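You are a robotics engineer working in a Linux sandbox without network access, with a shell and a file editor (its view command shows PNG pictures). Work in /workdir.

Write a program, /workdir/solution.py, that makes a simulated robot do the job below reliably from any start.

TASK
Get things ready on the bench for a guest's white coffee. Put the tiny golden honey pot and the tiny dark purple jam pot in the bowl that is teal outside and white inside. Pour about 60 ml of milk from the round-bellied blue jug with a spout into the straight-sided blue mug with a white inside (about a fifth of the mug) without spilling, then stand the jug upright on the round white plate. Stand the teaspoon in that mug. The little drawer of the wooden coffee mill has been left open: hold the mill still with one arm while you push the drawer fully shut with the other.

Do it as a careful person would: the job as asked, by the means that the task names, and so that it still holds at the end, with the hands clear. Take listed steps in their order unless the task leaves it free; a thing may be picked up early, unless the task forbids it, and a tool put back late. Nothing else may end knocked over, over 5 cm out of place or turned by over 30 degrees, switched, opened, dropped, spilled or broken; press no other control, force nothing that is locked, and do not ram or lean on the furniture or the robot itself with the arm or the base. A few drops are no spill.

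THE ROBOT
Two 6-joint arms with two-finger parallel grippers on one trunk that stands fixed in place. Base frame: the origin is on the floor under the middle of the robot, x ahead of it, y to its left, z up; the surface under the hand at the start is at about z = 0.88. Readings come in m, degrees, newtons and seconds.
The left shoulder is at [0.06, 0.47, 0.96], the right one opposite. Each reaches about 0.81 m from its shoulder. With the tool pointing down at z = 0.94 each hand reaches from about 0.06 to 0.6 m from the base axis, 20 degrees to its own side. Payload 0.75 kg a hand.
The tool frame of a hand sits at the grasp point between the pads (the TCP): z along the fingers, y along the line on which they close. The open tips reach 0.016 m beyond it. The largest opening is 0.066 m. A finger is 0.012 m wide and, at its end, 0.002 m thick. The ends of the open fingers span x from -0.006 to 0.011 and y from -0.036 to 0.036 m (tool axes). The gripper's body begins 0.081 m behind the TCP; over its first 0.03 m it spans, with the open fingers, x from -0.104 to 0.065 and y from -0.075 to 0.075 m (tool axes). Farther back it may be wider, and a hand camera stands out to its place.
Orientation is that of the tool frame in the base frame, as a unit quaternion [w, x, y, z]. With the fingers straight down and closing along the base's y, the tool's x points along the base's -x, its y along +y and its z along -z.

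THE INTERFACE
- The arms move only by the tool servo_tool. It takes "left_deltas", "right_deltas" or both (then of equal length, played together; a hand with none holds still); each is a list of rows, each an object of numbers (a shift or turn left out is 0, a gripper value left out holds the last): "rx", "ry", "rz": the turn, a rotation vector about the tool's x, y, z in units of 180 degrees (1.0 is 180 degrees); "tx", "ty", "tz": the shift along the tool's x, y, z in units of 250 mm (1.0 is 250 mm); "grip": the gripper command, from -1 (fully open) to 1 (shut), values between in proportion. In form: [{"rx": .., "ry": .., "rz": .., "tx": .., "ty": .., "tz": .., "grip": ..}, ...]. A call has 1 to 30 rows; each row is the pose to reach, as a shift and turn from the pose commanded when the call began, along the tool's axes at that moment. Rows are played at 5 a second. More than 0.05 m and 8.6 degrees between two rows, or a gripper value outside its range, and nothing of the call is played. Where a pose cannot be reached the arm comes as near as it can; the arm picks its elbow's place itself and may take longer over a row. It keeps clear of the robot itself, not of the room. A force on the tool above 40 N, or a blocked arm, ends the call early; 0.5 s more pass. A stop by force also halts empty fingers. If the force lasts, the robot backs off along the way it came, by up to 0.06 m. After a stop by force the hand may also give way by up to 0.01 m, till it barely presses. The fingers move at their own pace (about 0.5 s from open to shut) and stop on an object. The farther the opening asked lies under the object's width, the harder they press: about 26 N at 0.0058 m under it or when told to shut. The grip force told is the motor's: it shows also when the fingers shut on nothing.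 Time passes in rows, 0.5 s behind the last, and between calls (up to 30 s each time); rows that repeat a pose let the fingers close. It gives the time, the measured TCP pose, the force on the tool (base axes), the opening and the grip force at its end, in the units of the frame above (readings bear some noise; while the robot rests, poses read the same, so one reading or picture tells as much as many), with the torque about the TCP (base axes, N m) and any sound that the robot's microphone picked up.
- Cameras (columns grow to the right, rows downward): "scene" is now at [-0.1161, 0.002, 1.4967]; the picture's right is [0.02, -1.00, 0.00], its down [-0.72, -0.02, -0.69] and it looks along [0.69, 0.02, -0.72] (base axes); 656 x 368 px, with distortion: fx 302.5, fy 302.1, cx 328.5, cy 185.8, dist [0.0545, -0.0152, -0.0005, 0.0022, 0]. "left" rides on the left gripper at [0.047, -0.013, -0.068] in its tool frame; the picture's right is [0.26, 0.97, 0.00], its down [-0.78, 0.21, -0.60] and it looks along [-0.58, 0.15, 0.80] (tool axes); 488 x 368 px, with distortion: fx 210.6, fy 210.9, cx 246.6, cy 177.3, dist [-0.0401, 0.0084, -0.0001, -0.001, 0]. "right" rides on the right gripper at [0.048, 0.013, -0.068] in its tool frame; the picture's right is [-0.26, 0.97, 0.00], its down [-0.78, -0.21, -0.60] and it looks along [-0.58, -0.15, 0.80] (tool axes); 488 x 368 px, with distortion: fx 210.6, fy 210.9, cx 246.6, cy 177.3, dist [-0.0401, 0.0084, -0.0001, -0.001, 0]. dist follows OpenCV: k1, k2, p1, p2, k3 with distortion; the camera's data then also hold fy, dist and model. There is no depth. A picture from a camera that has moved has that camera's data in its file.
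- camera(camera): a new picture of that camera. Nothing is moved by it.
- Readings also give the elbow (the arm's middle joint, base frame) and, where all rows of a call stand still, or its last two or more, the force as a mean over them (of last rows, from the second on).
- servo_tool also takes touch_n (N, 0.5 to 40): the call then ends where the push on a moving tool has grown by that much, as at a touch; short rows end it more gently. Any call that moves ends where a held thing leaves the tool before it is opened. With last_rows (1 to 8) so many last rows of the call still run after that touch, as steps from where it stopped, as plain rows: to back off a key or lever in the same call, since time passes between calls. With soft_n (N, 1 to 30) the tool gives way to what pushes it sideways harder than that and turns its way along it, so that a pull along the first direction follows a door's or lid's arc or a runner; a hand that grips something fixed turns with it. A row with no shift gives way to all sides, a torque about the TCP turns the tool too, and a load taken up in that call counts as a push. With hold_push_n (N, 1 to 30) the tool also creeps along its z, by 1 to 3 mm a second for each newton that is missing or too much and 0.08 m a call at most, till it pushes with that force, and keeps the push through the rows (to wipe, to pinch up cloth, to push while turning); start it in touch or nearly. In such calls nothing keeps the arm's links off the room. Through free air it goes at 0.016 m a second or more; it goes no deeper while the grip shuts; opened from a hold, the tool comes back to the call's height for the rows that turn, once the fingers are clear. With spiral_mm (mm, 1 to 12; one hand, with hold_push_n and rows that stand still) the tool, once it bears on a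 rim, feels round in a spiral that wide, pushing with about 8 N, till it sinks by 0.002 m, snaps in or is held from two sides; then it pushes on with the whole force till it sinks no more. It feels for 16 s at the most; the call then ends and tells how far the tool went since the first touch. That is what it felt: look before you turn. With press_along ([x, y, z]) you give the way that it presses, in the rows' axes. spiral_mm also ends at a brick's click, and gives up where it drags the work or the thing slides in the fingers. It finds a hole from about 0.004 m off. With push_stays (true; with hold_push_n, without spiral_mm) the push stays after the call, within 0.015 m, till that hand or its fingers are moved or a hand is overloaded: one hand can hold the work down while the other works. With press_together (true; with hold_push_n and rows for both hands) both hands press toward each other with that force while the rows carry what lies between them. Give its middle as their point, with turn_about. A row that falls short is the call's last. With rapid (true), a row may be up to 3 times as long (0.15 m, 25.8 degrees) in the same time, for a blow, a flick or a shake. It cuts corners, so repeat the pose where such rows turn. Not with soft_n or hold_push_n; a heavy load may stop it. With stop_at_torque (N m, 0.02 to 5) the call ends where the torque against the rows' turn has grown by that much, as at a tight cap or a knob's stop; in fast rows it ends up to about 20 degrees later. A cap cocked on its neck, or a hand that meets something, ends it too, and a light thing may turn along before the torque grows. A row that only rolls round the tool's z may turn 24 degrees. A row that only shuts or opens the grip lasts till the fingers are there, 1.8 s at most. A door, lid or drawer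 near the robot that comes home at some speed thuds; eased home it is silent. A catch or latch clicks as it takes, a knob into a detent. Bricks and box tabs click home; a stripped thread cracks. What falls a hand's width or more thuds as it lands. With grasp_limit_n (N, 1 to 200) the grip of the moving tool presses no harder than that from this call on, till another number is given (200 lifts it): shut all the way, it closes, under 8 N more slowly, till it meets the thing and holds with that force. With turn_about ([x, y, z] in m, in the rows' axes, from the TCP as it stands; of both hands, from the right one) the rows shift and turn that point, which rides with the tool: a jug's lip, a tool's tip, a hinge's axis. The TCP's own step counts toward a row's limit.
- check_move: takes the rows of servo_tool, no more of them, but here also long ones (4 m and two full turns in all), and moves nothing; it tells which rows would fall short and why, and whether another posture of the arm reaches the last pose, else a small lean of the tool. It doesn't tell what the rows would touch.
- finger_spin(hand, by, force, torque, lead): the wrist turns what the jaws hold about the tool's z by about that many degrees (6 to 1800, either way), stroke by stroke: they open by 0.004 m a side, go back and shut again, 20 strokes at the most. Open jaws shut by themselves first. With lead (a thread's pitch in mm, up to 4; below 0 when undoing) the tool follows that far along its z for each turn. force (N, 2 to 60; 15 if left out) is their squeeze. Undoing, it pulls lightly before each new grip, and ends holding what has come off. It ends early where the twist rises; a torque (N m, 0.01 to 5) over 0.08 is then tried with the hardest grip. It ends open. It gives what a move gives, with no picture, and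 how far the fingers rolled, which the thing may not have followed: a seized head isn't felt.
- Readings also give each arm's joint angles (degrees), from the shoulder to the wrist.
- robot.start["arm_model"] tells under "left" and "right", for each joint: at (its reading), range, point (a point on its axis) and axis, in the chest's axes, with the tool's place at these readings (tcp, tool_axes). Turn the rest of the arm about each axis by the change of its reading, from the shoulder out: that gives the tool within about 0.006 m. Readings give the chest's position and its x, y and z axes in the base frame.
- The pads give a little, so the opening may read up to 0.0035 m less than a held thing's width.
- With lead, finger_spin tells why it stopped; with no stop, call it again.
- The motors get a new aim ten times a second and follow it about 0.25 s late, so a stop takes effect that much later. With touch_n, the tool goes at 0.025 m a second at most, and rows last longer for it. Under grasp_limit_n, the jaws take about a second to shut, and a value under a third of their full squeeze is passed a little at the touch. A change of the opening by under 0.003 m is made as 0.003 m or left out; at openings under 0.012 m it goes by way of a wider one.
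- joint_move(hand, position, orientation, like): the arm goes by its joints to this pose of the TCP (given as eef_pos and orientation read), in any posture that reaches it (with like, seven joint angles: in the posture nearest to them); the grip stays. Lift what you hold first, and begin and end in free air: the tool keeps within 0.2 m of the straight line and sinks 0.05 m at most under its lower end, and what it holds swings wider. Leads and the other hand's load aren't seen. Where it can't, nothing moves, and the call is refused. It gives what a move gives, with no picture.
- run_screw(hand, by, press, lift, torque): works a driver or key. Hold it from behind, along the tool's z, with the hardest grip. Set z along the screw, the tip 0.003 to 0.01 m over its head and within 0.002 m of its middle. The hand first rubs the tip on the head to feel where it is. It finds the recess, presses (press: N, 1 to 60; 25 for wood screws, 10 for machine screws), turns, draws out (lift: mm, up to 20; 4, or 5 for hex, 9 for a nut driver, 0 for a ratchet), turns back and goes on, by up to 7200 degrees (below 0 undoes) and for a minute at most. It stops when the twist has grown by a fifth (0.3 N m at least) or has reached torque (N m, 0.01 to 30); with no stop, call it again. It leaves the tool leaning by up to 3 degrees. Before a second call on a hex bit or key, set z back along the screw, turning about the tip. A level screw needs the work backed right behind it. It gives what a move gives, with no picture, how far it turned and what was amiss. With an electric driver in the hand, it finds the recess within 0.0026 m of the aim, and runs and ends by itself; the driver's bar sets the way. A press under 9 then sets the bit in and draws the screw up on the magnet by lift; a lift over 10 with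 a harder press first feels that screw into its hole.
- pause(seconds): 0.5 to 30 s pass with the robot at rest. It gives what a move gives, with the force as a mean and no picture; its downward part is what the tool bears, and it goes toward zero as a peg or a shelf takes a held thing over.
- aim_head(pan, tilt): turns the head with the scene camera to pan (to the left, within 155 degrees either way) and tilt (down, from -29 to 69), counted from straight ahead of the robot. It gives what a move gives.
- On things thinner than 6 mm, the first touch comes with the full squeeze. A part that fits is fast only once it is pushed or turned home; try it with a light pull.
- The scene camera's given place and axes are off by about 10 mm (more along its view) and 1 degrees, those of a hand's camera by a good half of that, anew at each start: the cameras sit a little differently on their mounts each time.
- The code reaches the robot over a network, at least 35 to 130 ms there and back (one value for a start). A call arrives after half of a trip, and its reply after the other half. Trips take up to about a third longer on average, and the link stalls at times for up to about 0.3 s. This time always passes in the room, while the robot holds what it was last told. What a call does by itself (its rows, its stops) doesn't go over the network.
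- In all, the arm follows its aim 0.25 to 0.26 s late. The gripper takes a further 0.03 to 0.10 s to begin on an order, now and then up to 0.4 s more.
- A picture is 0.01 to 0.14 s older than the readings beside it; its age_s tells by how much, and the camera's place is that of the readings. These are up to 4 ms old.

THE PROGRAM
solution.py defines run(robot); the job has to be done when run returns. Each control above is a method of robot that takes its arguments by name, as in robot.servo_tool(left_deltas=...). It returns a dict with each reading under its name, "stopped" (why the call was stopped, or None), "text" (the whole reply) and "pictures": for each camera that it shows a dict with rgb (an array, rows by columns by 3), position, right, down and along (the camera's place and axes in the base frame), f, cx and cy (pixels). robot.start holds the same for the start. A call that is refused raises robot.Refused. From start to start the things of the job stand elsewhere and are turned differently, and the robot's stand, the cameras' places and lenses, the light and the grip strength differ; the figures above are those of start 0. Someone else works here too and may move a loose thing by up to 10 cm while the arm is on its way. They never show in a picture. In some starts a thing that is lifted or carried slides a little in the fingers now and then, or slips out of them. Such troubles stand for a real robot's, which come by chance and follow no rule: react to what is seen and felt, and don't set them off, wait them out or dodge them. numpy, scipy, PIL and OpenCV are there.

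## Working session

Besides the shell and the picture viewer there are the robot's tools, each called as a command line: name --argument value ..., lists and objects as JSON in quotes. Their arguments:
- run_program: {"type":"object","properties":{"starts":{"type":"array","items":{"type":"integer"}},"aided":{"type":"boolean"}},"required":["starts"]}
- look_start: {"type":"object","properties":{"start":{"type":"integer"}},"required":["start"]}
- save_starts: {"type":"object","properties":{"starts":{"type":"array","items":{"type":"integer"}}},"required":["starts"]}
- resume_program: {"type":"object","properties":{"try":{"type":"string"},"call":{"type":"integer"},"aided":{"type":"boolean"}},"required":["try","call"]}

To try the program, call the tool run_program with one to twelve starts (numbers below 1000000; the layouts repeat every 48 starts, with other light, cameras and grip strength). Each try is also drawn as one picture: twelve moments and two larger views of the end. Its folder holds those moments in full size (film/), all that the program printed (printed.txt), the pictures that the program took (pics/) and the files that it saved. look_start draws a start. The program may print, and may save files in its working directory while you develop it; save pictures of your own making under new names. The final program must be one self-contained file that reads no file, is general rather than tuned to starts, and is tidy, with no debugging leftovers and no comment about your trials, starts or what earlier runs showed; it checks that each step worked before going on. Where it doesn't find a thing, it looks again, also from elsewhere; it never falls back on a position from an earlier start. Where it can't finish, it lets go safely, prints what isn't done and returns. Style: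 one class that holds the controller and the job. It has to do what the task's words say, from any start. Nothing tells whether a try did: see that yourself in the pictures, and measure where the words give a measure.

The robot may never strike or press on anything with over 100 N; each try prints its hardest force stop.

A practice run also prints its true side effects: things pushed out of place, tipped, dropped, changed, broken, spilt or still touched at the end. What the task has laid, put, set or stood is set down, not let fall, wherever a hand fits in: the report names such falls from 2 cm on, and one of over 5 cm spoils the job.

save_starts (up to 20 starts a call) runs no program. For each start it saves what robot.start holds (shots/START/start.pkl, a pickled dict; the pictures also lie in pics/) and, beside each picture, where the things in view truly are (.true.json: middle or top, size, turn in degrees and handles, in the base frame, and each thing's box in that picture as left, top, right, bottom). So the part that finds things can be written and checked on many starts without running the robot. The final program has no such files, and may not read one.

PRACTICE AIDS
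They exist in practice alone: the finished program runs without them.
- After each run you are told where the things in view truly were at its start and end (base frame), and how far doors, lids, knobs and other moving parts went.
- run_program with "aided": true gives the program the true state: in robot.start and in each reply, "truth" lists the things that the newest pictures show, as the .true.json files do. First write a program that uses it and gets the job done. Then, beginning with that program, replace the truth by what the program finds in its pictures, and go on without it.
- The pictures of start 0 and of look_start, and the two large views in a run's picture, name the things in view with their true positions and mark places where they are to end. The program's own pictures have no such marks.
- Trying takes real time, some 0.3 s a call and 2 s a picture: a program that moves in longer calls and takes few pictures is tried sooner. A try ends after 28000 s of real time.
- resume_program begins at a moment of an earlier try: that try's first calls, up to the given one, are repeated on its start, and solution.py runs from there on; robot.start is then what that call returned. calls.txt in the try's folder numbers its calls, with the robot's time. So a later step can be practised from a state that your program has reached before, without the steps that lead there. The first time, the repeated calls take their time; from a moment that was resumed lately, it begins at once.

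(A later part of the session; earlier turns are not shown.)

```bash
cd /workdir/dev; cat src/a_head.py src/b_state.py
```

```text
"""Get the bench ready for a guest's white coffee with a two-armed robot.

Every thing of the job is a small 3-D model. Its outline is fitted to the pictures, and one
Kalman filter holds the things' poses together with the errors of the cameras and the arms.
Grasps and paths are chosen by inverse kinematics and a clearance check on those models.
Lengths are in metres and angles in radians unless a name or a comment says otherwise.
"""
from itertools import product
from types import SimpleNamespace as Record

import cv2
import numpy as np
from scipy.sparse.csgraph import dijkstra
from scipy.spatial.transform import Rotation

MM = 0.001
DEG = np.pi / 180
BENCH = 0.88
HANDS = ("left", "right")

# The arms. Joint angles are kept in the right arm's sense of turning.
SHOULDER = {"left": np.array([0.06, 0.47, 0.96]), "right": np.array([0.06, -0.47, 0.96])}
SENSE = {"left": np.array([-1, 1, 1, -1, 1, -1]), "right": np.ones(6)}
UPPER_ARM, ELBOW_SET, FOREARM, HAND = 0.30585, 11.23 * DEG, 0.3, 0.2
JOINT_LOW = np.array([-170, -100, 18, -168, 12, -171]) * DEG
JOINT_HIGH = np.array([170, 67, 172, 168, 123, 171]) * DEG
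OPEN = 0.066
TIP = np.array([0.0025, 0.0, 0.016])
CAMERA_MOUNT = {"left": np.array([0.047, -0.013, -0.068]), "right": np.array([0.048, 0.013, -0.068])}

# Balls (x, y, z, radius in mm, tool frame) that cover a finger from its pad, and the hand.
FINGER_BALLS = np.array([[2.5, 1, 11, 5], [2.5, 3, 1, 7], [2, 6, -14, 10], [2, 10, -34, 15],
                         [0, 13, -60, 22]]) * MM
HAND_BALLS = np.array([[0, y, -103, 27] for y in (-52, -26, 0, 26, 52)]
                      + [[47, 0, -76, 26], [42, 0, -102, 24], [-82, 0, -108, 30], [-45, 0, -110, 22],
                         [0, 0, -140, 38], [0, 0, -172, 36], [0, 0, -200, 42]]) * MM

# Outer radius over height (mm) of the round things.
JUG_WALL = [(25, 0), (30, 8), (33.4, 20), (36.7, 33), (36.5, 46), (33.2, 60), (30.6, 70),
            (28.8, 80), (29.6, 90), (30.6, 100)]
JUG_LIP = np.array([-0.039, 0.0, 0.1])
MUG_RADIUS, MUG_FLOOR, MUG_RIM = 0.0333, 0.006, 0.088
HOPPER_RADIUS, HOPPER_RIM = 0.053, 0.165
MILL_CORNER, MILL_LID, DRAWER_FRONT = 0.084, 0.104, 0.058
BOWL_FLOOR, PLATE_FLOOR = 0.009, 0.005
SPOON_TIP, SPOON_END = np.array([[0.0227, 0.0, 0.0104], [-0.1164, 0.0, 0.003]])
MILK_ML = 60
ROOM = 0.014


class Trouble(Exception):
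    """A step cannot go on as it was planned."""


def ramp(x, zero, one):
    return np.clip((x - zero) / (one - zero), 0, 1)


def shift(x=0.0, y=0.0, z=0.0):
    """Pose (or array of poses) that only shifts."""
    x, y, z = np.broadcast_arrays(x, y, z)
    pose = np.tile(np.eye(4), x.shape + (1, 1))
    pose[..., 0, 3], pose[..., 1, 3], pose[..., 2, 3] = x, y, z
    return pose


def turn(axis, angle):
    """Pose (or array of poses) that only turns, about "x", "y" or "z"."""
    i, j = {"x": (1, 2), "y": (2, 0), "z": (0, 1)}[axis]
    pose = np.tile(np.eye(4), np.shape(angle) + (1, 1))
    pose[..., i, i] = pose[..., j, j] = np.cos(angle)
    pose[..., j, i] = np.sin(angle)
    pose[..., i, j] = -np.sin(angle)
    return pose


def nudge(vector):
    """Pose from a shift and a rotation vector."""
    pose = np.eye(4)
    pose[:3, :3] = cv2.Rodrigues(np.array(vector[3:6], float))[0]
    pose[:3, 3] = vector[:3]
    return pose


def pointing(heading, lean, roll=0.0):
    """Tool that leans from straight down toward a heading; it closes level at roll 0 and pi."""
    return turn("z", heading) @ turn("y", np.pi - np.asarray(lean)) @ turn("z", roll)


def fingertips(x, z, heading, lean, roll):
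    """Tool that points so, with the middle of its fingertips at x and z."""
    return shift(x, 0.0, z) @ pointing(heading, lean, roll) @ shift(*-TIP)


def moved(pose, points):
    return points @ np.swapaxes(pose[..., :3, :3], -1, -2) + pose[..., None, :3, 3]


def heading_of(pose):
    return np.arctan2(pose[..., 1, 0] - pose[..., 0, 1], pose[..., 0, 0] + pose[..., 1, 1])


def apart(a, b):
    """Distance and angle between poses."""
    cosine = (np.einsum("...ij,...ij->...", a[..., :3, :3], b[..., :3, :3]) - 1) / 2
    return np.linalg.norm(a[..., :3, 3] - b[..., :3, 3], axis=-1), np.arccos(np.clip(cosine, -1, 1))


def grid(*axes):
    """All combinations of the axes' values, as one flat array for each axis."""
    return np.array(list(product(*axes)), float).T


def ring(radius, z, count=32):
    angle = np.arange(count) * 2 * np.pi / count
    return np.c_[radius * np.cos(angle), radius * np.sin(angle), np.full(count, z)]


def lathe(colour, rings):
    return [(colour, np.r_[low, high]) for low, high in zip(rings, rings[1:])]


def block(colour, xs, ys, zs):
    return [(colour, np.array(list(product(xs, ys, zs)), float))]


def tube(colour, path, radius):
    ball = np.r_[ring(0.7, -0.7, 8), ring(1, 0, 8), ring(0.7, 0.7, 8), [[0, 0, 1], [0, 0, -1]]]
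    return lathe(colour, [ball * radius + point for point in path])


def thing_models():
    """The things of the job, in mm, with their feet at z = 0.

    pieces: convex, coloured point sets in drawing order ("any" hides and has no colour).
    solids: upright rounded boxes (x, y, half x, half y, rounding, bottom, top, wall if hollow).
    balls: balls (x, y, z, radius) that cover the thing while it is carried.
    blob: colour, height and radius of the patch by which the thing is first spotted.
    turns: how many headings to try; a handle, the spoon's bowl and the crank point along x.
    """
    def rings(wall):
        return [ring(*point) for point in wall]

    def pot(colour):
        return Record(
            pieces=lathe(colour, rings([(18.1, 1), (19.6, 32)]))
            + lathe("any", rings([(20.5, 32), (20.5, 40.5)])) + [("white", ring(19.3, 41))],
            solids=[(0, 0, 0, 0, 21, 0, 41)], balls=[(0, 0, 14, 23), (0, 0, 28, 23)],
            blob=("white", 41, 19), turns=1)

    jug = rings(JUG_WALL)
    for points in jug:
        side = np.arctan2(points[:, 1], -points[:, 0])
        points[:, 0] -= 8.5 * np.exp(-(side / 0.33) ** 2) * ramp(points[:, 2], 70, 100) ** 2
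    jug_handle = [(26, 0, 87), (52, 0, 89), (68, 0, 79), (71.4, 0, 62), (59.4, 0, 41.5), (35.5, 0, 24)]
    mug_handle = [(38, 0, 73), (60, 0, 72), (68.3, 0, 64), (69, 0, 36.5), (61, 0, 25), (40, 0, 18)]
    drawer_handle = [(-20, -60, 50), (-20, -80, 50), (-13, -88, 50), (13, -88, 50), (20, -80, 50),
                     (20, -60, 50)]
    models = {
        "plate": Record(
            pieces=[("white", ring(110.2, 18, 48))],
            solids=[(0, 0, 0, 0, 110, 0, 22)], blob=("white", 18, 110), turns=1),
        "bowl": Record(
            pieces=lathe("teal", rings([(30, 0), (49, 12), (59, 28), (66.7, 45), (72, 62)]))
            + [("white", ring(69.5, 62))],
            solids=[(0, 0, 0, 0, 73, 40, 63, 11), (0, 0, 0, 0, 66, 22, 40, 15), (0, 0, 0, 0, 55, 0, 22, 13)],
            blob=("white", 62, 70), turns=1),
        "mug": Record(
            pieces=tube("blue", mug_handle, (4.6, 5.5, 4.6))
            + lathe("blue", rings([(34, 0), (37.6, 6), (38.6, 87.5)])) + [("white", ring(35.2, 87.5))],
            solids=[(0, 0, 0, 0, 39, 0, 88, 4), (55, 0, 15, 0, 6, 14, 78)],
            blob=("white", 88, 35), turns=24),
        "jug": Record(
            pieces=tube("blue", jug_handle, (3.8, 6.5, 3.8)) + lathe("blue", jug)
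            + [("any", ring(25, 100))],
            solids=[(0, 0, 0, 0, 37, 0, 64), (-4, 0, 4, 0, 31, 64, 100), (50, 0, 19, 0, 7, 20, 94)],
            balls=[(0, 0, 21, 33), (0, 0, 40, 37), (0, 0, 62, 32), (0, 0, 85, 33), (56, 0, 74, 21), (50, 0, 44, 20)],
            blob=("blue", 55, 45), turns=24),
        "mill": Record(
            pieces=block("wood", (-74, 74), (-74, 74), (0, 10))
            + block("wood", (-59.3, 59.3), (-59.3, 59.3), (10, 99))
            + block("wood", (-66.5, 66.5), (-66.5, 66.5), (99, 108.3))
            + lathe("gold", rings([(16, 112), (42.7, 129), (53.5, 165)]))
            + tube("any", [(0, 60, 110), (0, 60, 180), (0, 0, 188), (0, 0, 198), (85, 0, 198)], 7)
            + tube("any", [(85, 0, 210), (85, 0, 238)], 13),
            solids=[(0, 0, 75, 75, 0, 0, 11), (0, 0, 60, 60, 0, 0, 99), (0, 0, 67, 67, 0, 99, 109),
                    (0, 60, 0, 0, 7, 109, 190), (0, 30, 0, 30, 7, 178, 194), (0, 0, 0, 0, 9, 109, 206),
                    (42, 0, 42, 0, 8, 191, 205), (85, 0, 0, 0, 14, 200, 255),
                    (0, 0, 0, 0, 54, 150, 165, 4), (0, 0, 0, 0, 49, 125, 150, 5)],
            blob=("wood", 60, 80), turns=24),
        "drawer": Record(
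            pieces=block("wood", (-43.9, 43.9), (-57.5, 0), (21.7, 72.3))
            + tube("gold", drawer_handle, 4),
            solids=[(0, -29, 44, 29, 0, 21, 73), (0, -75, 21, 14, 4, 45, 55)], blob=None, turns=1),
        "honey": pot("gold"),
        "jam": pot("purple"),
        "spoon": Record(
            pieces=[("steel", np.array([[-116.4, -4.4, 3], [-116.4, 4.4, 3], [-22, -2.1, 13], [-22, 2.1, 13]])),
                    ("steel", ring(1, 10.4) * (22.7, 14, 1))],
            solids=[(-46, 0, 58, 0, 13, 0, 14)],
            balls=[(7, 0, 8, 16), (-8, 0, 8, 15)] + [(x, 0, 8, 8) for x in range(-30, -115, -14)],
            blob=("steel", 10, 16), turns=48),
    }
    for name, model in models.items():
        model.sure = 0.3
        model.pieces = [(colour, points * MM) for colour, points in model.pieces]
        model.solids = np.array([(solid + (0,))[:8] for solid in model.solids]) * MM
        model.balls = np.array(getattr(model, "balls", [])) * MM
    return models


class CoffeeJob:
    """The controller and the job."""

    def __init__(self, robot):
        self.robot = robot
        self.now = robot.start
        self.random = np.random.default_rng(0)
        self.things = thing_models()
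        self.clutter = None
        self.bench_front = np.inf
        self.bench_colour = {}
        self.last_view = {}
        self.uncalibrated = set(HANDS)
        self.doubted = set()
        self.command = {}
        self.opening = {hand: OPEN for hand in HANDS}
        self.least_width = {}
        self.rising = {hand: np.ones(6, bool) for hand in HANDS}
        self.trim = {hand: np.zeros((2, 6)) for hand in HANDS}

        def spread(shift_mm, turn_deg):
            return np.r_[np.broadcast_to(shift_mm, 3) * MM, np.broadcast_to(turn_deg, 3) * DEG]

        blocks = {"scene": spread((6, 6, 12), 0.8)}
        for hand in HANDS:
            blocks[hand] = spread((4.5, 4.5, 7), 0.5)
            blocks[hand + " base"] = spread(2.5, 0.5)
            blocks[hand + " joints"] = np.array([0.8, 0.7, 0.8, 2.5, 1.8, 1.5]) * DEG
        for name, thing in self.things.items():
            blocks[name] = spread(1, 1)
            thing.pose, thing.holder = None, None
        self.slot = {name: np.arange(6 * i, 6 * i + 6) for i, name in enumerate(blocks)}
        self.state = np.zeros(6 * len(blocks))
        self.covariance = np.diag(np.concatenate(list(blocks.values())) ** 2)

    # ------------------------------------------------------------------ kinematics and state

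    def joints(self, hand):
        return np.delete(self.now[hand + "_joint angles"], 2) * DEG * SENSE[hand]

    def width(self, hand):
        return self.now[hand + "_width"]

    @staticmethod
    def links(base, q):
        """Elbow frame and tool pose of an arm that stands on a base pose."""
        elbow = base @ turn("z", q[..., 0]) @ turn("y", q[..., 1] + ELBOW_SET) @ shift(z=UPPER_ARM)
        elbow = elbow @ turn("y", q[..., 2] - ELBOW_SET)
        wrist = elbow @ shift(z=FOREARM) @ turn("z", q[..., 3]) @ turn("y", q[..., 4])
        return elbow, wrist @ turn("z", q[..., 5]) @ shift(z=HAND)

    def read_tool(self, hand, q):
        """Tool pose as the robot itself reckons it."""
        return self.links(shift(*SHOULDER[hand]), q)[1]

    def base(self, hand):
        return shift(*SHOULDER[hand]) @ nudge(self.state[self.slot[hand + " base"]])

    def tool(self, hand, q=None):
        """True tool pose at the joint readings q, by the calibration so far."""
        q = self.joints(hand) if q is None else q
        return self.links(self.base(hand), q + self.state[self.slot[hand + " joints"]])[1]

    def solve(self, hand, poses):
        """Joint readings that give true tool poses; NaN where the arm doesn't reach."""
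        local = np.linalg.inv(self.base(hand)) @ poses
        x, y, z = np.moveaxis((local @ shift(z=-HAND))[..., :3, 3], -1, 0)
        square = x * x + y * y + z * z
        bend = np.arccos(np.clip((square - UPPER_ARM ** 2 - FOREARM ** 2) / (2 * UPPER_ARM * FOREARM), -1, 1))
        lift = np.arctan2(np.hypot(x, y), z) - np.arctan2(FOREARM * np.sin(bend), UPPER_ARM + FOREARM * np.cos(bend))
        waist = np.arctan2(y, x)
        wrist = turn("y", -lift - bend) @ turn("z", -waist) @ local
        q = np.stack([waist, lift - ELBOW_SET, bend + ELBOW_SET,
                      np.arctan2(wrist[..., 1, 2], wrist[..., 0, 2]),
                      np.arccos(np.clip(wrist[..., 2, 2], -1, 1)),
                      np.arctan2(wrist[..., 2, 1], -wrist[..., 2, 0])], -1)
        q = q - self.state[self.slot[hand + " joints"]]
        return np.where(((q > JOINT_LOW) & (q < JOINT_HIGH)).all(-1, keepdims=True), q, np.nan)

    def known(self):
        return [name for name, thing in self.things.items()
                if thing.pose is not None and self.things.get(thing.holder, thing).pose is not None]

    def own_pose(self, name):
        """A thing's pose in the frame of what holds it: the room, a hand or another thing."""
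        return self.things[name].pose @ nudge(self.state[self.slot[name]])

    def frame(self, holder):
        return np.eye(4) if holder is None else self.tool(holder) if holder in HANDS else self.pose(holder)

    def pose(self, name):
        return self.frame(self.things[name].holder) @ self.own_pose(name)

    def held(self, hand):
        return next((name for name in self.known() if self.things[name].holder == hand), None)

    def assume(self, name, pose, shift_mm, turn_deg, holder=None):
        """Start a thing's estimate anew, with these spreads along and about its own axes."""
        self.things[name].pose, self.things[name].holder = pose, holder
        slot = self.slot[name]
        self.state[slot] = self.covariance[slot] = self.covariance[:, slot] = 0
        self.loosen(name, shift_mm, turn_deg)

    def loosen(self, name, shift_mm, turn_deg):
        spread = np.r_[np.broadcast_to(shift_mm, 3) * MM, np.broadcast_to(turn_deg, 3) * DEG]
        self.covariance[self.slot[name], self.slot[name]] += spread ** 2 + 1e-12

    def sensitivity(self, pose_of, names):
        """How a pose shifts and turns in the room with the named blocks of the state."""
        back = np.linalg.inv(pose_of())
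        result = np.zeros((6, len(self.state)))
        for i in np.concatenate([self.slot[name] for name in names]):
            self.state[i] += 1e-6
            step = pose_of() @ back
            self.state[i] -= 1e-6
            result[:, i] = np.r_[step[:3, 3], step[2, 1], step[0, 2], step[1, 0]] / 1e-6
        return result

    def blocks_of(self, name):
        """The blocks of the state on which the pose of a camera or a thing depends."""
        holder = name if name in HANDS else self.things[name].holder if name in self.things else None
        if holder in HANDS:
            return [name, holder + " base", holder + " joints"]
        return [name] if holder is None else [name, holder]
```

```bash
cd /workdir/dev; cat src/c_vision.py
```

```text
    # ------------------------------------------------------------------ pictures

    def colour_maps(self, camera, rgb):
        """How much each pixel is of each colour, judged against the colour of the bench."""
        logs = np.log(cv2.GaussianBlur(rgb.astype(np.float32), (0, 0), 0.7) + 4)
        tone = np.dstack([logs[..., 0] - logs[..., 1], logs[..., 2] - logs[..., 1], logs[..., 1]])
        bench = self.bench_colour.get(camera, np.array([0.33, -0.54, 4.7]))
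        some = tone[::4, ::4].reshape(-1, 3)
        for window in (1,) if camera in self.bench_colour else (2, 1.5, 1):
            alike = (np.abs(some - bench) < (0.07 * window, 0.13 * window, 0.7)).all(1)
            if alike.mean() > 0.05:
                bench = np.median(some[alike], 0)
        self.bench_colour.setdefault(camera, bench)
        red, blue, light = cv2.split(tone - bench.astype(np.float32))
        maps = {"blue": ramp(blue - np.clip(-1.6 * red, 0, 0.55), 0.08, 0.22) * ramp(red, 0.2, 0.08),
                "teal": ramp(red, -0.33, -0.45) * ramp(blue, 0.75, 0.6) * ramp(blue, 0, 0.15),
                "gold": ramp(blue + 0.7 * np.maximum(red, 0), -0.12, -0.32) * ramp(red, -0.3, -0.15)}
        maps["white"] = (ramp(blue, 0.16, 0.3) * ramp(red, -0.05, -0.15) * ramp(light, -1.0, -0.6)
                         * (1 - maps["blue"]) * (1 - maps["teal"]))
        maps["wood"] = ramp(red, 0.1, 0.2) * (1 - maps["gold"])
        maps["purple"] = maps["wood"] * ramp(blue, -0.25, 0) * ramp(light, -0.6, -0.9)
        maps["dark"] = ramp(light, -0.6, -1.1) * ramp(red, 0.3, 0.15) * ramp(blue, 0.85, 0.7)
        maps["bench"] = ramp(np.abs(red + 0.5 * blue), 0.14, 0.07) * ramp(np.abs(blue - 0.05), 0.33, 0.2)
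        small = cv2.medianBlur(np.ascontiguousarray(rgb[::2, ::2]), 11 if camera == "scene" else 41)
        odd = logs - np.log(cv2.resize(small, rgb.shape[1::-1]).astype(np.float32) + 4)
        odd = np.hypot(2.5 * np.maximum(odd[..., 2] - odd[..., 0], 0), np.maximum(np.abs(odd[..., 1]) - 0.2, 0))
        maps["steel"] = np.maximum(ramp(odd, 0.2, 0.55), 1 - maps["bench"])
        return maps

    def view(self, camera, picture=None):
        """Take a picture and prepare it for fitting."""
        if picture is None:
            picture = self.robot.camera(camera=camera)["pictures"][camera]
        given = np.eye(4)
        given[:3] = np.array([picture[key] for key in ("right", "down", "along", "position")]).T
        given[:3, :3] = Rotation.from_matrix(given[:3, :3]).as_matrix()
        if camera in HANDS:
            q = self.joints(camera)
            given = np.linalg.inv(self.read_tool(camera, q)) @ given
            travel = min(1.0, np.abs(q - self.last_view.get(camera, q)).max() / (20 * DEG) + 0.2)
            self.loosen(camera + " base", 0.7 * travel, 0.1 * travel)
            self.last_view[camera] = q
        rgb = picture["rgb"]
        view = Record(camera=camera, given=given, lens=picture, size=rgb.shape[:2],
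                      maps=self.colour_maps(camera, rgb),
                      shade=np.sqrt(cv2.GaussianBlur(rgb.astype(np.float32), (0, 0), 0.6) + 2) / 4)
        self.aim(view)
        self.calibrate(view)
        return view

    def camera_pose(self, view):
        pose = view.given @ nudge(self.state[self.slot[view.camera]])
        return self.tool(view.camera) @ pose if view.camera in HANDS else pose

    def aim(self, view):
        """Bring a view's camera pose up to date with the calibration."""
        view.pose = self.camera_pose(view)
        view.back = np.linalg.inv(view.pose)

    @staticmethod
    def project(view, points):
        x, y, z = moved(view.back, points).T
        x, y = x / np.maximum(z, 0.01), y / np.maximum(z, 0.01)
        lens = view.lens
        k1, k2, p1, p2 = lens.get("dist", np.zeros(4))[:4]
        square = np.minimum(x * x + y * y, 3)
        gain = 1 + k1 * square + k2 * square ** 2 + 2 * (p1 * y + p2 * x)
        return np.c_[lens["cx"] + lens["f"] * (x * gain + p2 * square),
                     lens["cy"] + lens.get("fy", lens["f"]) * (y * gain + p1 * square)]

    @staticmethod
    def sample(image, pixels):
        pixels = pixels.astype(np.float32)
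        return cv2.remap(image, pixels[..., 0], pixels[..., 1], cv2.INTER_LINEAR)

    def hulls(self, view, name, pose, pieces=None):
        """The picture outlines of a thing's convex pieces."""
        result = []
        for colour, points in self.things[name].pieces if pieces is None else pieces:
            points = moved(pose, points)
            if colour != "any" and moved(view.back, points)[:, 2].min() < 0.012:
                colour = "any"
            pixels = self.project(view, points)
            corners = cv2.convexHull(pixels.astype(np.float32), returnPoints=False)[:, 0]
            pixels = pixels[corners]
            if (pixels.max(0) > 0).all() and (pixels.min(0) < view.size[::-1]).all():
                if moved(view.back, points)[:, 2].max() > 0.02:
                    result.append(Record(name=name, colour=colour, points=points[corners], pixels=pixels))
        return result

    def finger_hulls(self, view, side):
        """The outlines of a finger in its own hand's camera: the tip, and the rest as a screen."""
        tip = [[-2.3, 0, 16], [7.5, 0, 16], [7.5, 1, 16], [-2.3, 1, 16]]
        middle = [[-8.3, 0, -15], [10, 0, -15], [14.4, 12.7, -15], [-8, 12.7, -15]]
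        root = [[-18, -1, -55], [16, -1, -55], [27, 32, -55], [-18, 32, -55]]
        pieces = [(colour, (np.array(points) * MM + (0, self.width(view.camera) / 2, 0)) * (1, side, 1))
                  for colour, points in (("dark", tip + middle), ("any", middle + root))]
        return self.hulls(view, "fingers", self.tool(view.camera), pieces)

    @staticmethod
    def paint(hulls, size, origin=0.0, scale=1.0):
        labels = np.full(size, -1, np.int16)
        for i, hull in enumerate(hulls):
            cv2.fillConvexPoly(labels, np.int32((hull.pixels - origin) * scale * 8), i, shift=3)
        return labels

    def screen(self, view, fingers=True):
        """The pixels that the robot's own parts may hide."""
        hidden = np.zeros(view.size, np.uint8)
        for hand in HANDS:
            if hand != view.camera:
                centres, radii = self.arm_balls(hand, self.joints(hand), self.width(hand))
                depths = moved(view.back, centres)[:, 2]
                for pixel, depth, radius in zip(self.project(view, centres), depths, radii):
                    if depth > 0.04:
                        cv2.circle(hidden, tuple(map(int, pixel)), int(view.lens["f"] * (1.15 * radius + 0.003) / depth), 1, -1)
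            elif fingers:
                own = self.paint(self.finger_hulls(view, 1) + self.finger_hulls(view, -1), view.size)
                hidden |= cv2.dilate(np.uint8(own >= 0), np.ones((9, 9)))
        return hidden > 0

    def range_to(self, view, name, pose):
        """A thing's distance from the camera, for the order of drawing; flat things go first."""
        if name == "drawer":
            pose = pose @ shift(y=-0.05)
        far = np.linalg.norm(pose[:2, 3] - view.pose[:2, 3])
        under = {"plate": 1.0, "bowl": 0.06, "spoon": 0.05}.get(name, 0.0)
        return -1.0 if self.things[name].holder in HANDS else far + under

    def scenery(self, view, names):
        """The outlines of these things from far to near, each with its range."""
        hulls = []
        for name in names:
            pose = self.pose(name)
            for hull in self.hulls(view, name, pose):
                hull.range = self.range_to(view, name, pose)
                hulls.append(hull)
        return sorted(hulls, key=lambda hull: -hull.range)

    def ranges(self, view, names):
        """For each pixel, the range of the nearest of these things."""
        hulls = self.scenery(view, names)
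        return np.array([hull.range for hull in hulls] + [9.0], np.float32)[self.paint(hulls, view.size)]

    def match(self, view, hulls, reach, hidden):
        """Slide outlines over the picture to where they fit best.

        Gives the step in pixels, a score up to 1, the share in sight and the pixels explained.
        """
        coloured = [hull for hull in hulls if hull.colour != "any"]
        nothing = Record(step=np.zeros(2), score=0.0, share=0.0, explained=0.0)
        if not coloured:
            return nothing
        pixels = np.concatenate([hull.pixels for hull in coloured])
        low, high = np.maximum(pixels.min(0), -150), np.minimum(pixels.max(0), np.add(view.size[::-1], 150))
        area = min(np.prod(high - low), 2 * sum(cv2.contourArea(np.float32(hull.pixels)) for hull in coloured))
        scale = min(1.0, 36 / np.sqrt(area + 1))
        origin, size, pad = low - 5 / scale, np.int32((high - low) * scale + 11), int(np.ceil(reach * scale))
        colours = np.array([hull.colour for hull in hulls] + ["none"])[self.paint(hulls, size[::-1], origin, scale)]
        body = (colours != "none") & (colours != "any")
        if not body.any():
            return nothing
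        window = np.c_[np.eye(2) * scale, pad - origin * scale]

        def cut(image):
            return cv2.warpAffine(image, window, tuple(size + 2 * pad))

        def total(image, mask):
            return cv2.matchTemplate(image, np.float32(mask), cv2.TM_CCORR)

        clear = cut(np.uint8(~hidden)).astype(np.float32)
        score, weights, explained = 0.0, 0.0, 0.0
        for colour in np.unique(colours[body]):
            inside = colours == colour
            around = (cv2.dilate(np.uint8(inside), np.ones((7, 7))) > 0) & ~inside & (colours != "any")
            amount = cut(view.maps[colour]) * clear
            found, visible = total(amount, inside), total(clear, inside)
            stray = (total(amount, around) + 0.03 * around.sum()) / (total(clear, around) + 0.06 * around.sum() + 1e-3)
            weight = inside.sum() ** 0.25
            score += weight * (found / (visible + 0.05 * inside.sum()) - stray)
            weights += weight
            explained += 2.5 * found - visible
        best = np.unravel_index(np.argmax(score), score.shape)
        return Record(step=(np.array(best[::-1]) - pad) / scale, score=1.1 * score[best] / weights,
                      share=total(clear, body)[best] / body.sum(), explained=explained[best] / scale ** 2)

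    def outline(self, view, hulls, hidden):
        """Points along the visible colour borders: hull, place in the room, pixel and normal."""
        labels = self.paint(hulls, view.size)
        colours = np.unique([hull.colour for hull in hulls] + ["none"], return_inverse=True)[1]
        rows = [np.zeros((0, 8))]
        for i, hull in enumerate(hulls):
            if hull.colour == "any":
                continue
            sides = np.roll(hull.pixels, -1, 0) - hull.pixels
            lengths = np.hypot(*sides.T) + 1e-9
            marks = np.r_[0, np.cumsum(lengths)]
            along = np.arange(1.5, marks[-1], 3.0)
            side = np.searchsorted(marks, along) - 1
            share = ((along - marks[side]) / lengths[side])[:, None]
            pixels = hull.pixels[side] + sides[side] * share
            normals = sides[side][:, ::-1] * (1, -1) / lengths[side, None]
            points = hull.points[side] * (1 - share) + np.roll(hull.points, -1, 0)[side] * share
            found = np.c_[np.full(len(side), i), points, pixels, normals]
            found = found[((pixels > 4) & (pixels < np.add(view.size[::-1], -5))).all(1)]
            inner, outer = (tuple(np.int32(found[:, 4:6] + found[:, 6:] * step + 0.5).T[::-1]) for step in (-1, 1.6))
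            rows.append(found[(colours[labels[inner]] == colours[i]) & (colours[labels[outer]] != colours[i])
                              & (labels[outer] < i) & ~hidden[outer]])
        rows = np.concatenate(rows)
        return rows[:, 0].astype(int), rows[:, 1:4], rows[:, 4:6], rows[:, 6:]

    def edges(self, view, colours, pixels, normals, reach):
        """Along each normal, the nearby edge where the colour ends, and the trust in it."""
        steps = np.arange(-reach - 3, reach + 3.1, 0.5)
        lines = pixels[:, None] + normals[:, None] * steps[:, None]
        shade = sum(self.sample(view.shade, lines + side * normals[:, None, ::-1] * (1, -1)) for side in (-1, 0, 1)) / 3
        slope = np.linalg.norm(shade[:, 8:-4] - shade[:, 4:-8], axis=2)
        amount = np.zeros(lines.shape[:2])
        for colour in np.unique(colours):
            amount[colours == colour] = self.sample(view.maps[colour], lines[colours == colour])
        sums = np.cumsum(amount, 1)
        drop = (sums[:, 5:-7] - sums[:, :-12] - sums[:, 12:] + sums[:, 7:-5]) / 5
        steps, rows = steps[6:-6], np.arange(len(pixels))
        merit = np.minimum(slope, 1.5) * np.clip(drop + 0.15, 0, 0.7) * np.exp(-0.8 * (steps / reach) ** 2)
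        best = np.clip(merit.argmax(1), 1, len(steps) - 2)
        for _ in range(2):
            best = np.clip(best + np.argmax([slope[rows, best + k] for k in (-1, 0, 1)], 0) - 1, 1, len(steps) - 2)
        before, peak, after = (slope[rows, best + k] for k in (-1, 0, 1))
        offset = steps[best] + 0.25 * np.clip((before - after) / np.minimum(before - 2 * peak + after, -1e-6), -1, 1)
        return pixels + normals * offset[:, None], ramp(peak, 0.15, 0.5) * ramp(drop[rows, best], 0.02, 0.35)

    def slopes(self, view, names, points, normals):
        """How far points of things move along their picture normals with each entry of the state."""
        here = self.project(view, points)
        push = np.stack([((self.project(view, points + step * 1e-5) - here) * normals).sum(1) for step in np.eye(3)], 1) / 1e-5
        push = np.c_[push, np.cross(points, push)]
        result = -push @ self.sensitivity(lambda: self.camera_pose(view), self.blocks_of(view.camera))
        for name in np.unique(names):
            if name == "fingers":
                own = self.sensitivity(lambda: self.tool(view.camera), self.blocks_of(view.camera))
            else:
                own = self.sensitivity(lambda: self.pose(name), self.blocks_of(name))
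            result[names == name] += push[names == name] @ own
        return result

    def correct(self, view, prior, slopes, misses, weights, tolerance):
        """Robust Kalman step from the prior state; gives the new covariance and what is still missed."""
        misses = misses + slopes @ (self.state - prior)
        step = self.state - prior
        for width in (4, 2, 1.3, 1, 1):
            trust = weights / (1 + ((misses - slopes @ step) / (tolerance * width)) ** 2)
            gain = np.eye(len(prior)) + self.covariance @ (slopes.T @ (slopes * trust[:, None]))
            step = np.linalg.solve(gain, self.covariance @ (slopes.T @ (trust * misses)))
        self.state = prior + step
        self.aim(view)
        return np.linalg.solve(gain, self.covariance), misses - slopes @ step

    def spot(self, view, names):
        """Match things near where they are expected: their marks in the picture, and those that are gone."""
        hidden = self.screen(view, fingers="fingers" not in names)
        ranges = self.ranges(view, self.known())
        marks, gone = [], []
        for name in names:
            if name == "fingers":
                groups = [(self.finger_hulls(view, side), hidden) for side in (1, -1)]
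            else:
                hulls = self.scenery(view, ["mill", "drawer"] if name == "mill" else [name])
                groups = [(hulls, hidden | (ranges < min(hull.range for hull in hulls) - 1e-4))] if hulls else []
            for hulls, covered in groups:
                if not hulls:
                    continue
                point = np.mean([hull.points.mean(0) for hull in hulls[:1 if name == "fingers" else None]], 0)
                slopes = self.slopes(view, np.array([name] * 2), np.array([point] * 2), np.eye(2))
                reach = np.clip(3 * np.sqrt(np.diag(slopes @ self.covariance @ slopes.T).max()) + 3, 5, 50)
                fit = self.match(view, hulls, reach, covered)
                if fit.share > 0.3 and fit.score > 0.38:
                    size = np.ptp(np.concatenate([hull.pixels for hull in hulls]), axis=0).min()
                    marks.append(Record(name=name, slopes=slopes, step=fit.step,
                                        spread=(1.5 + 0.03 * min(size, 150)) / fit.share))
                elif fit.share > 0.6 and fit.score < 0.25:
                    gone.append(name)
                self.debug("spot", view, name, fit.step.round(), round(fit.score, 2), round(fit.share, 2), round(reach))
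        return marks, gone

    def register(self, view, names=None):
        """Fit the expected things to a view and update the state; notes which were seen or are gone."""
        if names is None:
            names = [name for name in self.known() if self.things[name].holder in (None,) + HANDS]
        prior = self.state.copy()
        self.aim(view)
        marks, view.gone = self.spot(view, names)
        view.seen = {}
        if not marks:
            return view
        spread = np.repeat([mark.spread for mark in marks], 2)
        self.correct(view, prior, np.concatenate([mark.slopes for mark in marks]),
                     np.concatenate([mark.step for mark in marks]), spread ** -2, 2 * spread)
        spotted = [mark.name for mark in marks]
        spotted += ["drawer"] * ("mill" in spotted)
        hidden = self.screen(view, fingers="fingers" not in names)
        covariance = None
        for reach in (8, 4, 3):
            if "fingers" in names:
                hulls = self.finger_hulls(view, 1) + self.finger_hulls(view, -1)
            else:
                hulls = self.scenery(view, [name for name in self.known() if name not in view.gone])
            for hull in hulls:
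                hull.colour = hull.colour if hull.name in spotted else "any"
            index, points, pixels, normals = self.outline(view, hulls, hidden)
            if len(index) < 8:
                break
            owners, colours = (np.array([getattr(hull, key) for hull in hulls])[index] for key in ("name", "colour"))
            found, trust = self.edges(view, colours, pixels, normals, reach)
            noise = np.hypot(0.4, 0.4 * MM * view.lens["f"] / moved(view.back, points)[:, 2])
            _, group, counts = np.unique(owners, return_inverse=True, return_counts=True)
            weights = trust * np.minimum(0.5, 14 / counts[group]) / noise ** 2
            covariance, left = self.correct(view, prior, self.slopes(view, owners, points, normals),
                                            ((found - self.project(view, points)) * normals).sum(1),
                                            weights, noise * (0.5 + reach / 4))
            fits = (trust > 0.2) & (np.abs(left) < 2 * noise + 0.5)
            view.seen = {str(name): fits[owners == name].mean() for name in np.unique(owners)
                         if fits[owners == name].sum() >= 6}
        if covariance is None:
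            self.state = prior
        else:
            self.covariance = (covariance + covariance.T) / 2
        self.debug("register", view)
        return view

    def calibrate(self, view):
        """Find where a hand's camera sits from its open fingers, unless that is known or they fit badly."""
        if view.camera in self.uncalibrated and self.width(view.camera) > 0.9 * OPEN:
            state, covariance = self.state.copy(), self.covariance.copy()
            if self.register(view, ["fingers"]).seen.get("fingers", 0) > 0.75:
                self.uncalibrated.remove(view.camera)
            else:
                self.state, self.covariance = state, covariance
                self.aim(view)

    def others(self, name):
        return [other for other in self.known() if name not in (other, self.things[other].holder)]

    def misleading(self, view, name):
        """The pixels that tell nothing about a thing: the robot's, and those of things that look alike."""
        self.aim(view)
        alike = [other for other in self.others(name) if name == "spoon" or {name, other} == {"jug", "mug"}]
        return self.screen(view) | (cv2.dilate(np.uint8(self.ranges(view, alike) < 9), np.ones((5, 5))) > 0)

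    def trial(self, views, name):
        """A function that matches a standing thing to the views at a place and heading, and tells how it fits."""
        thing = self.things[name]
        pieces = [piece for piece in thing.pieces if piece[0] != "any" or name != "mill"]
        if name == "mill":
            drawer = self.own_pose("drawer") if "drawer" in self.known() else shift(y=-0.06)
            pieces = [("wood", moved(drawer, self.things["drawer"].pieces[0][1]))] + pieces
        covers = [(self.misleading(view, name), self.ranges(view, self.others(name))) for view in views]

        def attempt(place, angle, reach):
            pose = shift(place[0], place[1], BENCH) @ turn("z", angle)
            corners = moved(shift(place[0], place[1], BENCH + thing.blob[1] * MM), np.eye(3) * (MM, MM, 0))
            sums = np.array([0, 0, 0, 0, 1e-6])
            for view, (hidden, ranges) in zip(views, covers):
                here = self.project(view, corners)
                per_metre = (here[:2] - here[2]).T / MM
                size = np.linalg.norm(per_metre) / 1.4 + 1
                fit = self.match(view, self.hulls(view, name, pose, pieces), min(reach * size, 60),
                                 hidden | (ranges < self.range_to(view, name, pose)))
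                step = np.clip(np.linalg.lstsq(per_metre, fit.step, rcond=None)[0], -2 * reach, 2 * reach)
                weight = fit.share ** 2 * min(size / 400, 1.5)
                sums += weight * np.r_[step, fit.score, 0, 1]
                sums[3] += fit.explained / (size * thing.blob[2] * MM) ** 2
            score = sums[2] / (sums[4] + 0.15)
            return Record(place=place[:2] + sums[:2] / sums[4], angle=angle, score=score, explained=sums[3],
                          merit=sums[2] if name == "spoon" else score + 0.3 * sums[3])

        return attempt

    def stand(self, name, place, angle, doubt_mm=20):
        """Take a thing to be standing on the bench about there."""
        drawer = self.own_pose("drawer") if "drawer" in self.known() else shift(y=-0.06)
        self.assume(name, shift(place[0], place[1], BENCH) @ turn("z", angle), (doubt_mm, doubt_mm, 0.2),
                    (0.05, 0.05, 12 if self.things[name].turns > 1 else 0))
        if name == "mill":
            self.assume("drawer", drawer, (0, 8, 0), 0, holder="mill")

    def blobs(self, views, name):
        """The likeliest places on the bench for a thing, by patches of its colour in the views."""
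        colour, height, radius = self.things[name].blob
        xs, ys = np.arange(0.14, 0.72, 0.005), np.arange(-0.6, 0.62, 0.005)
        places = np.c_[grid(xs, ys).T, np.full(len(xs) * len(ys), BENCH + height * MM)]
        strength, weights = 0.0, 0.3
        for view in views:
            clear = np.float32(~self.misleading(view, name))
            pixels = self.project(view, places).reshape(len(xs), len(ys), 2)
            amount, bench = (self.sample(view.maps[key] * clear, pixels) for key in (colour, "bench"))
            patch = cv2.GaussianBlur(amount, (0, 0), radius / 9) - cv2.GaussianBlur(amount, (0, 0), radius / 4)
            strength += patch * (cv2.GaussianBlur(bench, (0, 0), 7) ** 2 if radius < 30 else 1)
            weights += cv2.GaussianBlur(self.sample(clear, pixels), (0, 0), 2)
        strength /= weights
        peaks = ((strength >= cv2.dilate(strength, np.ones((7, 7)))) & (strength > 0.003)).ravel()
        places = places[peaks][np.argsort(-strength.ravel()[peaks])]
        return places[self.distance(places * (1, 1, 0) + (0, 0, BENCH + 0.012), self.others(name), clutter=False) > 0.008]

    def search(self, views, name):
        """Look for a thing standing anywhere on the bench; tells whether it was found."""
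        thing, attempt, fits = self.things[name], self.trial(views, name), []
        for place in self.blobs(views, name)[:12 if thing.turns == 1 else 5]:
            angles = np.arange(0, thing.turns, 2) * 2 * np.pi / thing.turns
            fit = max((attempt(place, angle, 0.008 + 0.4 * thing.blob[2] * MM) for angle in angles), key=lambda f: f.merit)
            angles = fit.angle + np.arange(-3, 4) * np.pi / thing.turns if thing.turns > 1 else angles
            fits.append(max((attempt(fit.place, angle, 0.006) for angle in angles), key=lambda f: f.merit))
            self.debug("candidate", name, round(fits[-1].score, 2), round(fits[-1].merit, 2), fits[-1].place.round(3), round(fits[-1].angle / DEG))
        best = max(fits, key=lambda f: f.score, default=None)
        if best is None or best.score < thing.sure:
            return False
        self.stand(name, best.place, best.angle)
        return True

    def orient(self, views, name):
        """Try all headings of a fitted thing on the views, and fit it anew if another is better."""
        pose, attempt = self.pose(name), self.trial(views, name)
        angles = heading_of(pose) + np.arange(36) * 10 * DEG
        merits = np.array([attempt(pose[:2, 3], angle, 0).explained for angle in angles])
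        self.debug("orient", name, round(angles[0] / DEG), (merits - merits[0]).round(2))
        if merits.max() > merits[0] + 0.05:
            self.stand(name, pose[:2, 3], angles[merits.argmax()], 6)
            for view in views:
                self.register(view, [name])

    def locate(self, views):
        """Find whatever is unknown or has moved, in a view of the head and views of the hands."""
        for name in self.register(views[0]).gone:
            self.things[name].pose = None
        lost = [name for name, thing in self.things.items() if thing.pose is None and thing.blob]
        large = [name for name in lost if self.things[name].blob[2] > 30]
        found = [name for name in large if self.search(views[:1], name) or self.search(views, name)]
        self.register(views[0], found)
        for view in views[1:]:
            self.register(view)
        for name in found:
            if self.things[name].turns > 1:
                self.orient(views, name)
        found = [name for name in lost if name not in large and self.search(views, name)]
        for view in views:
            self.register(view, found)
```

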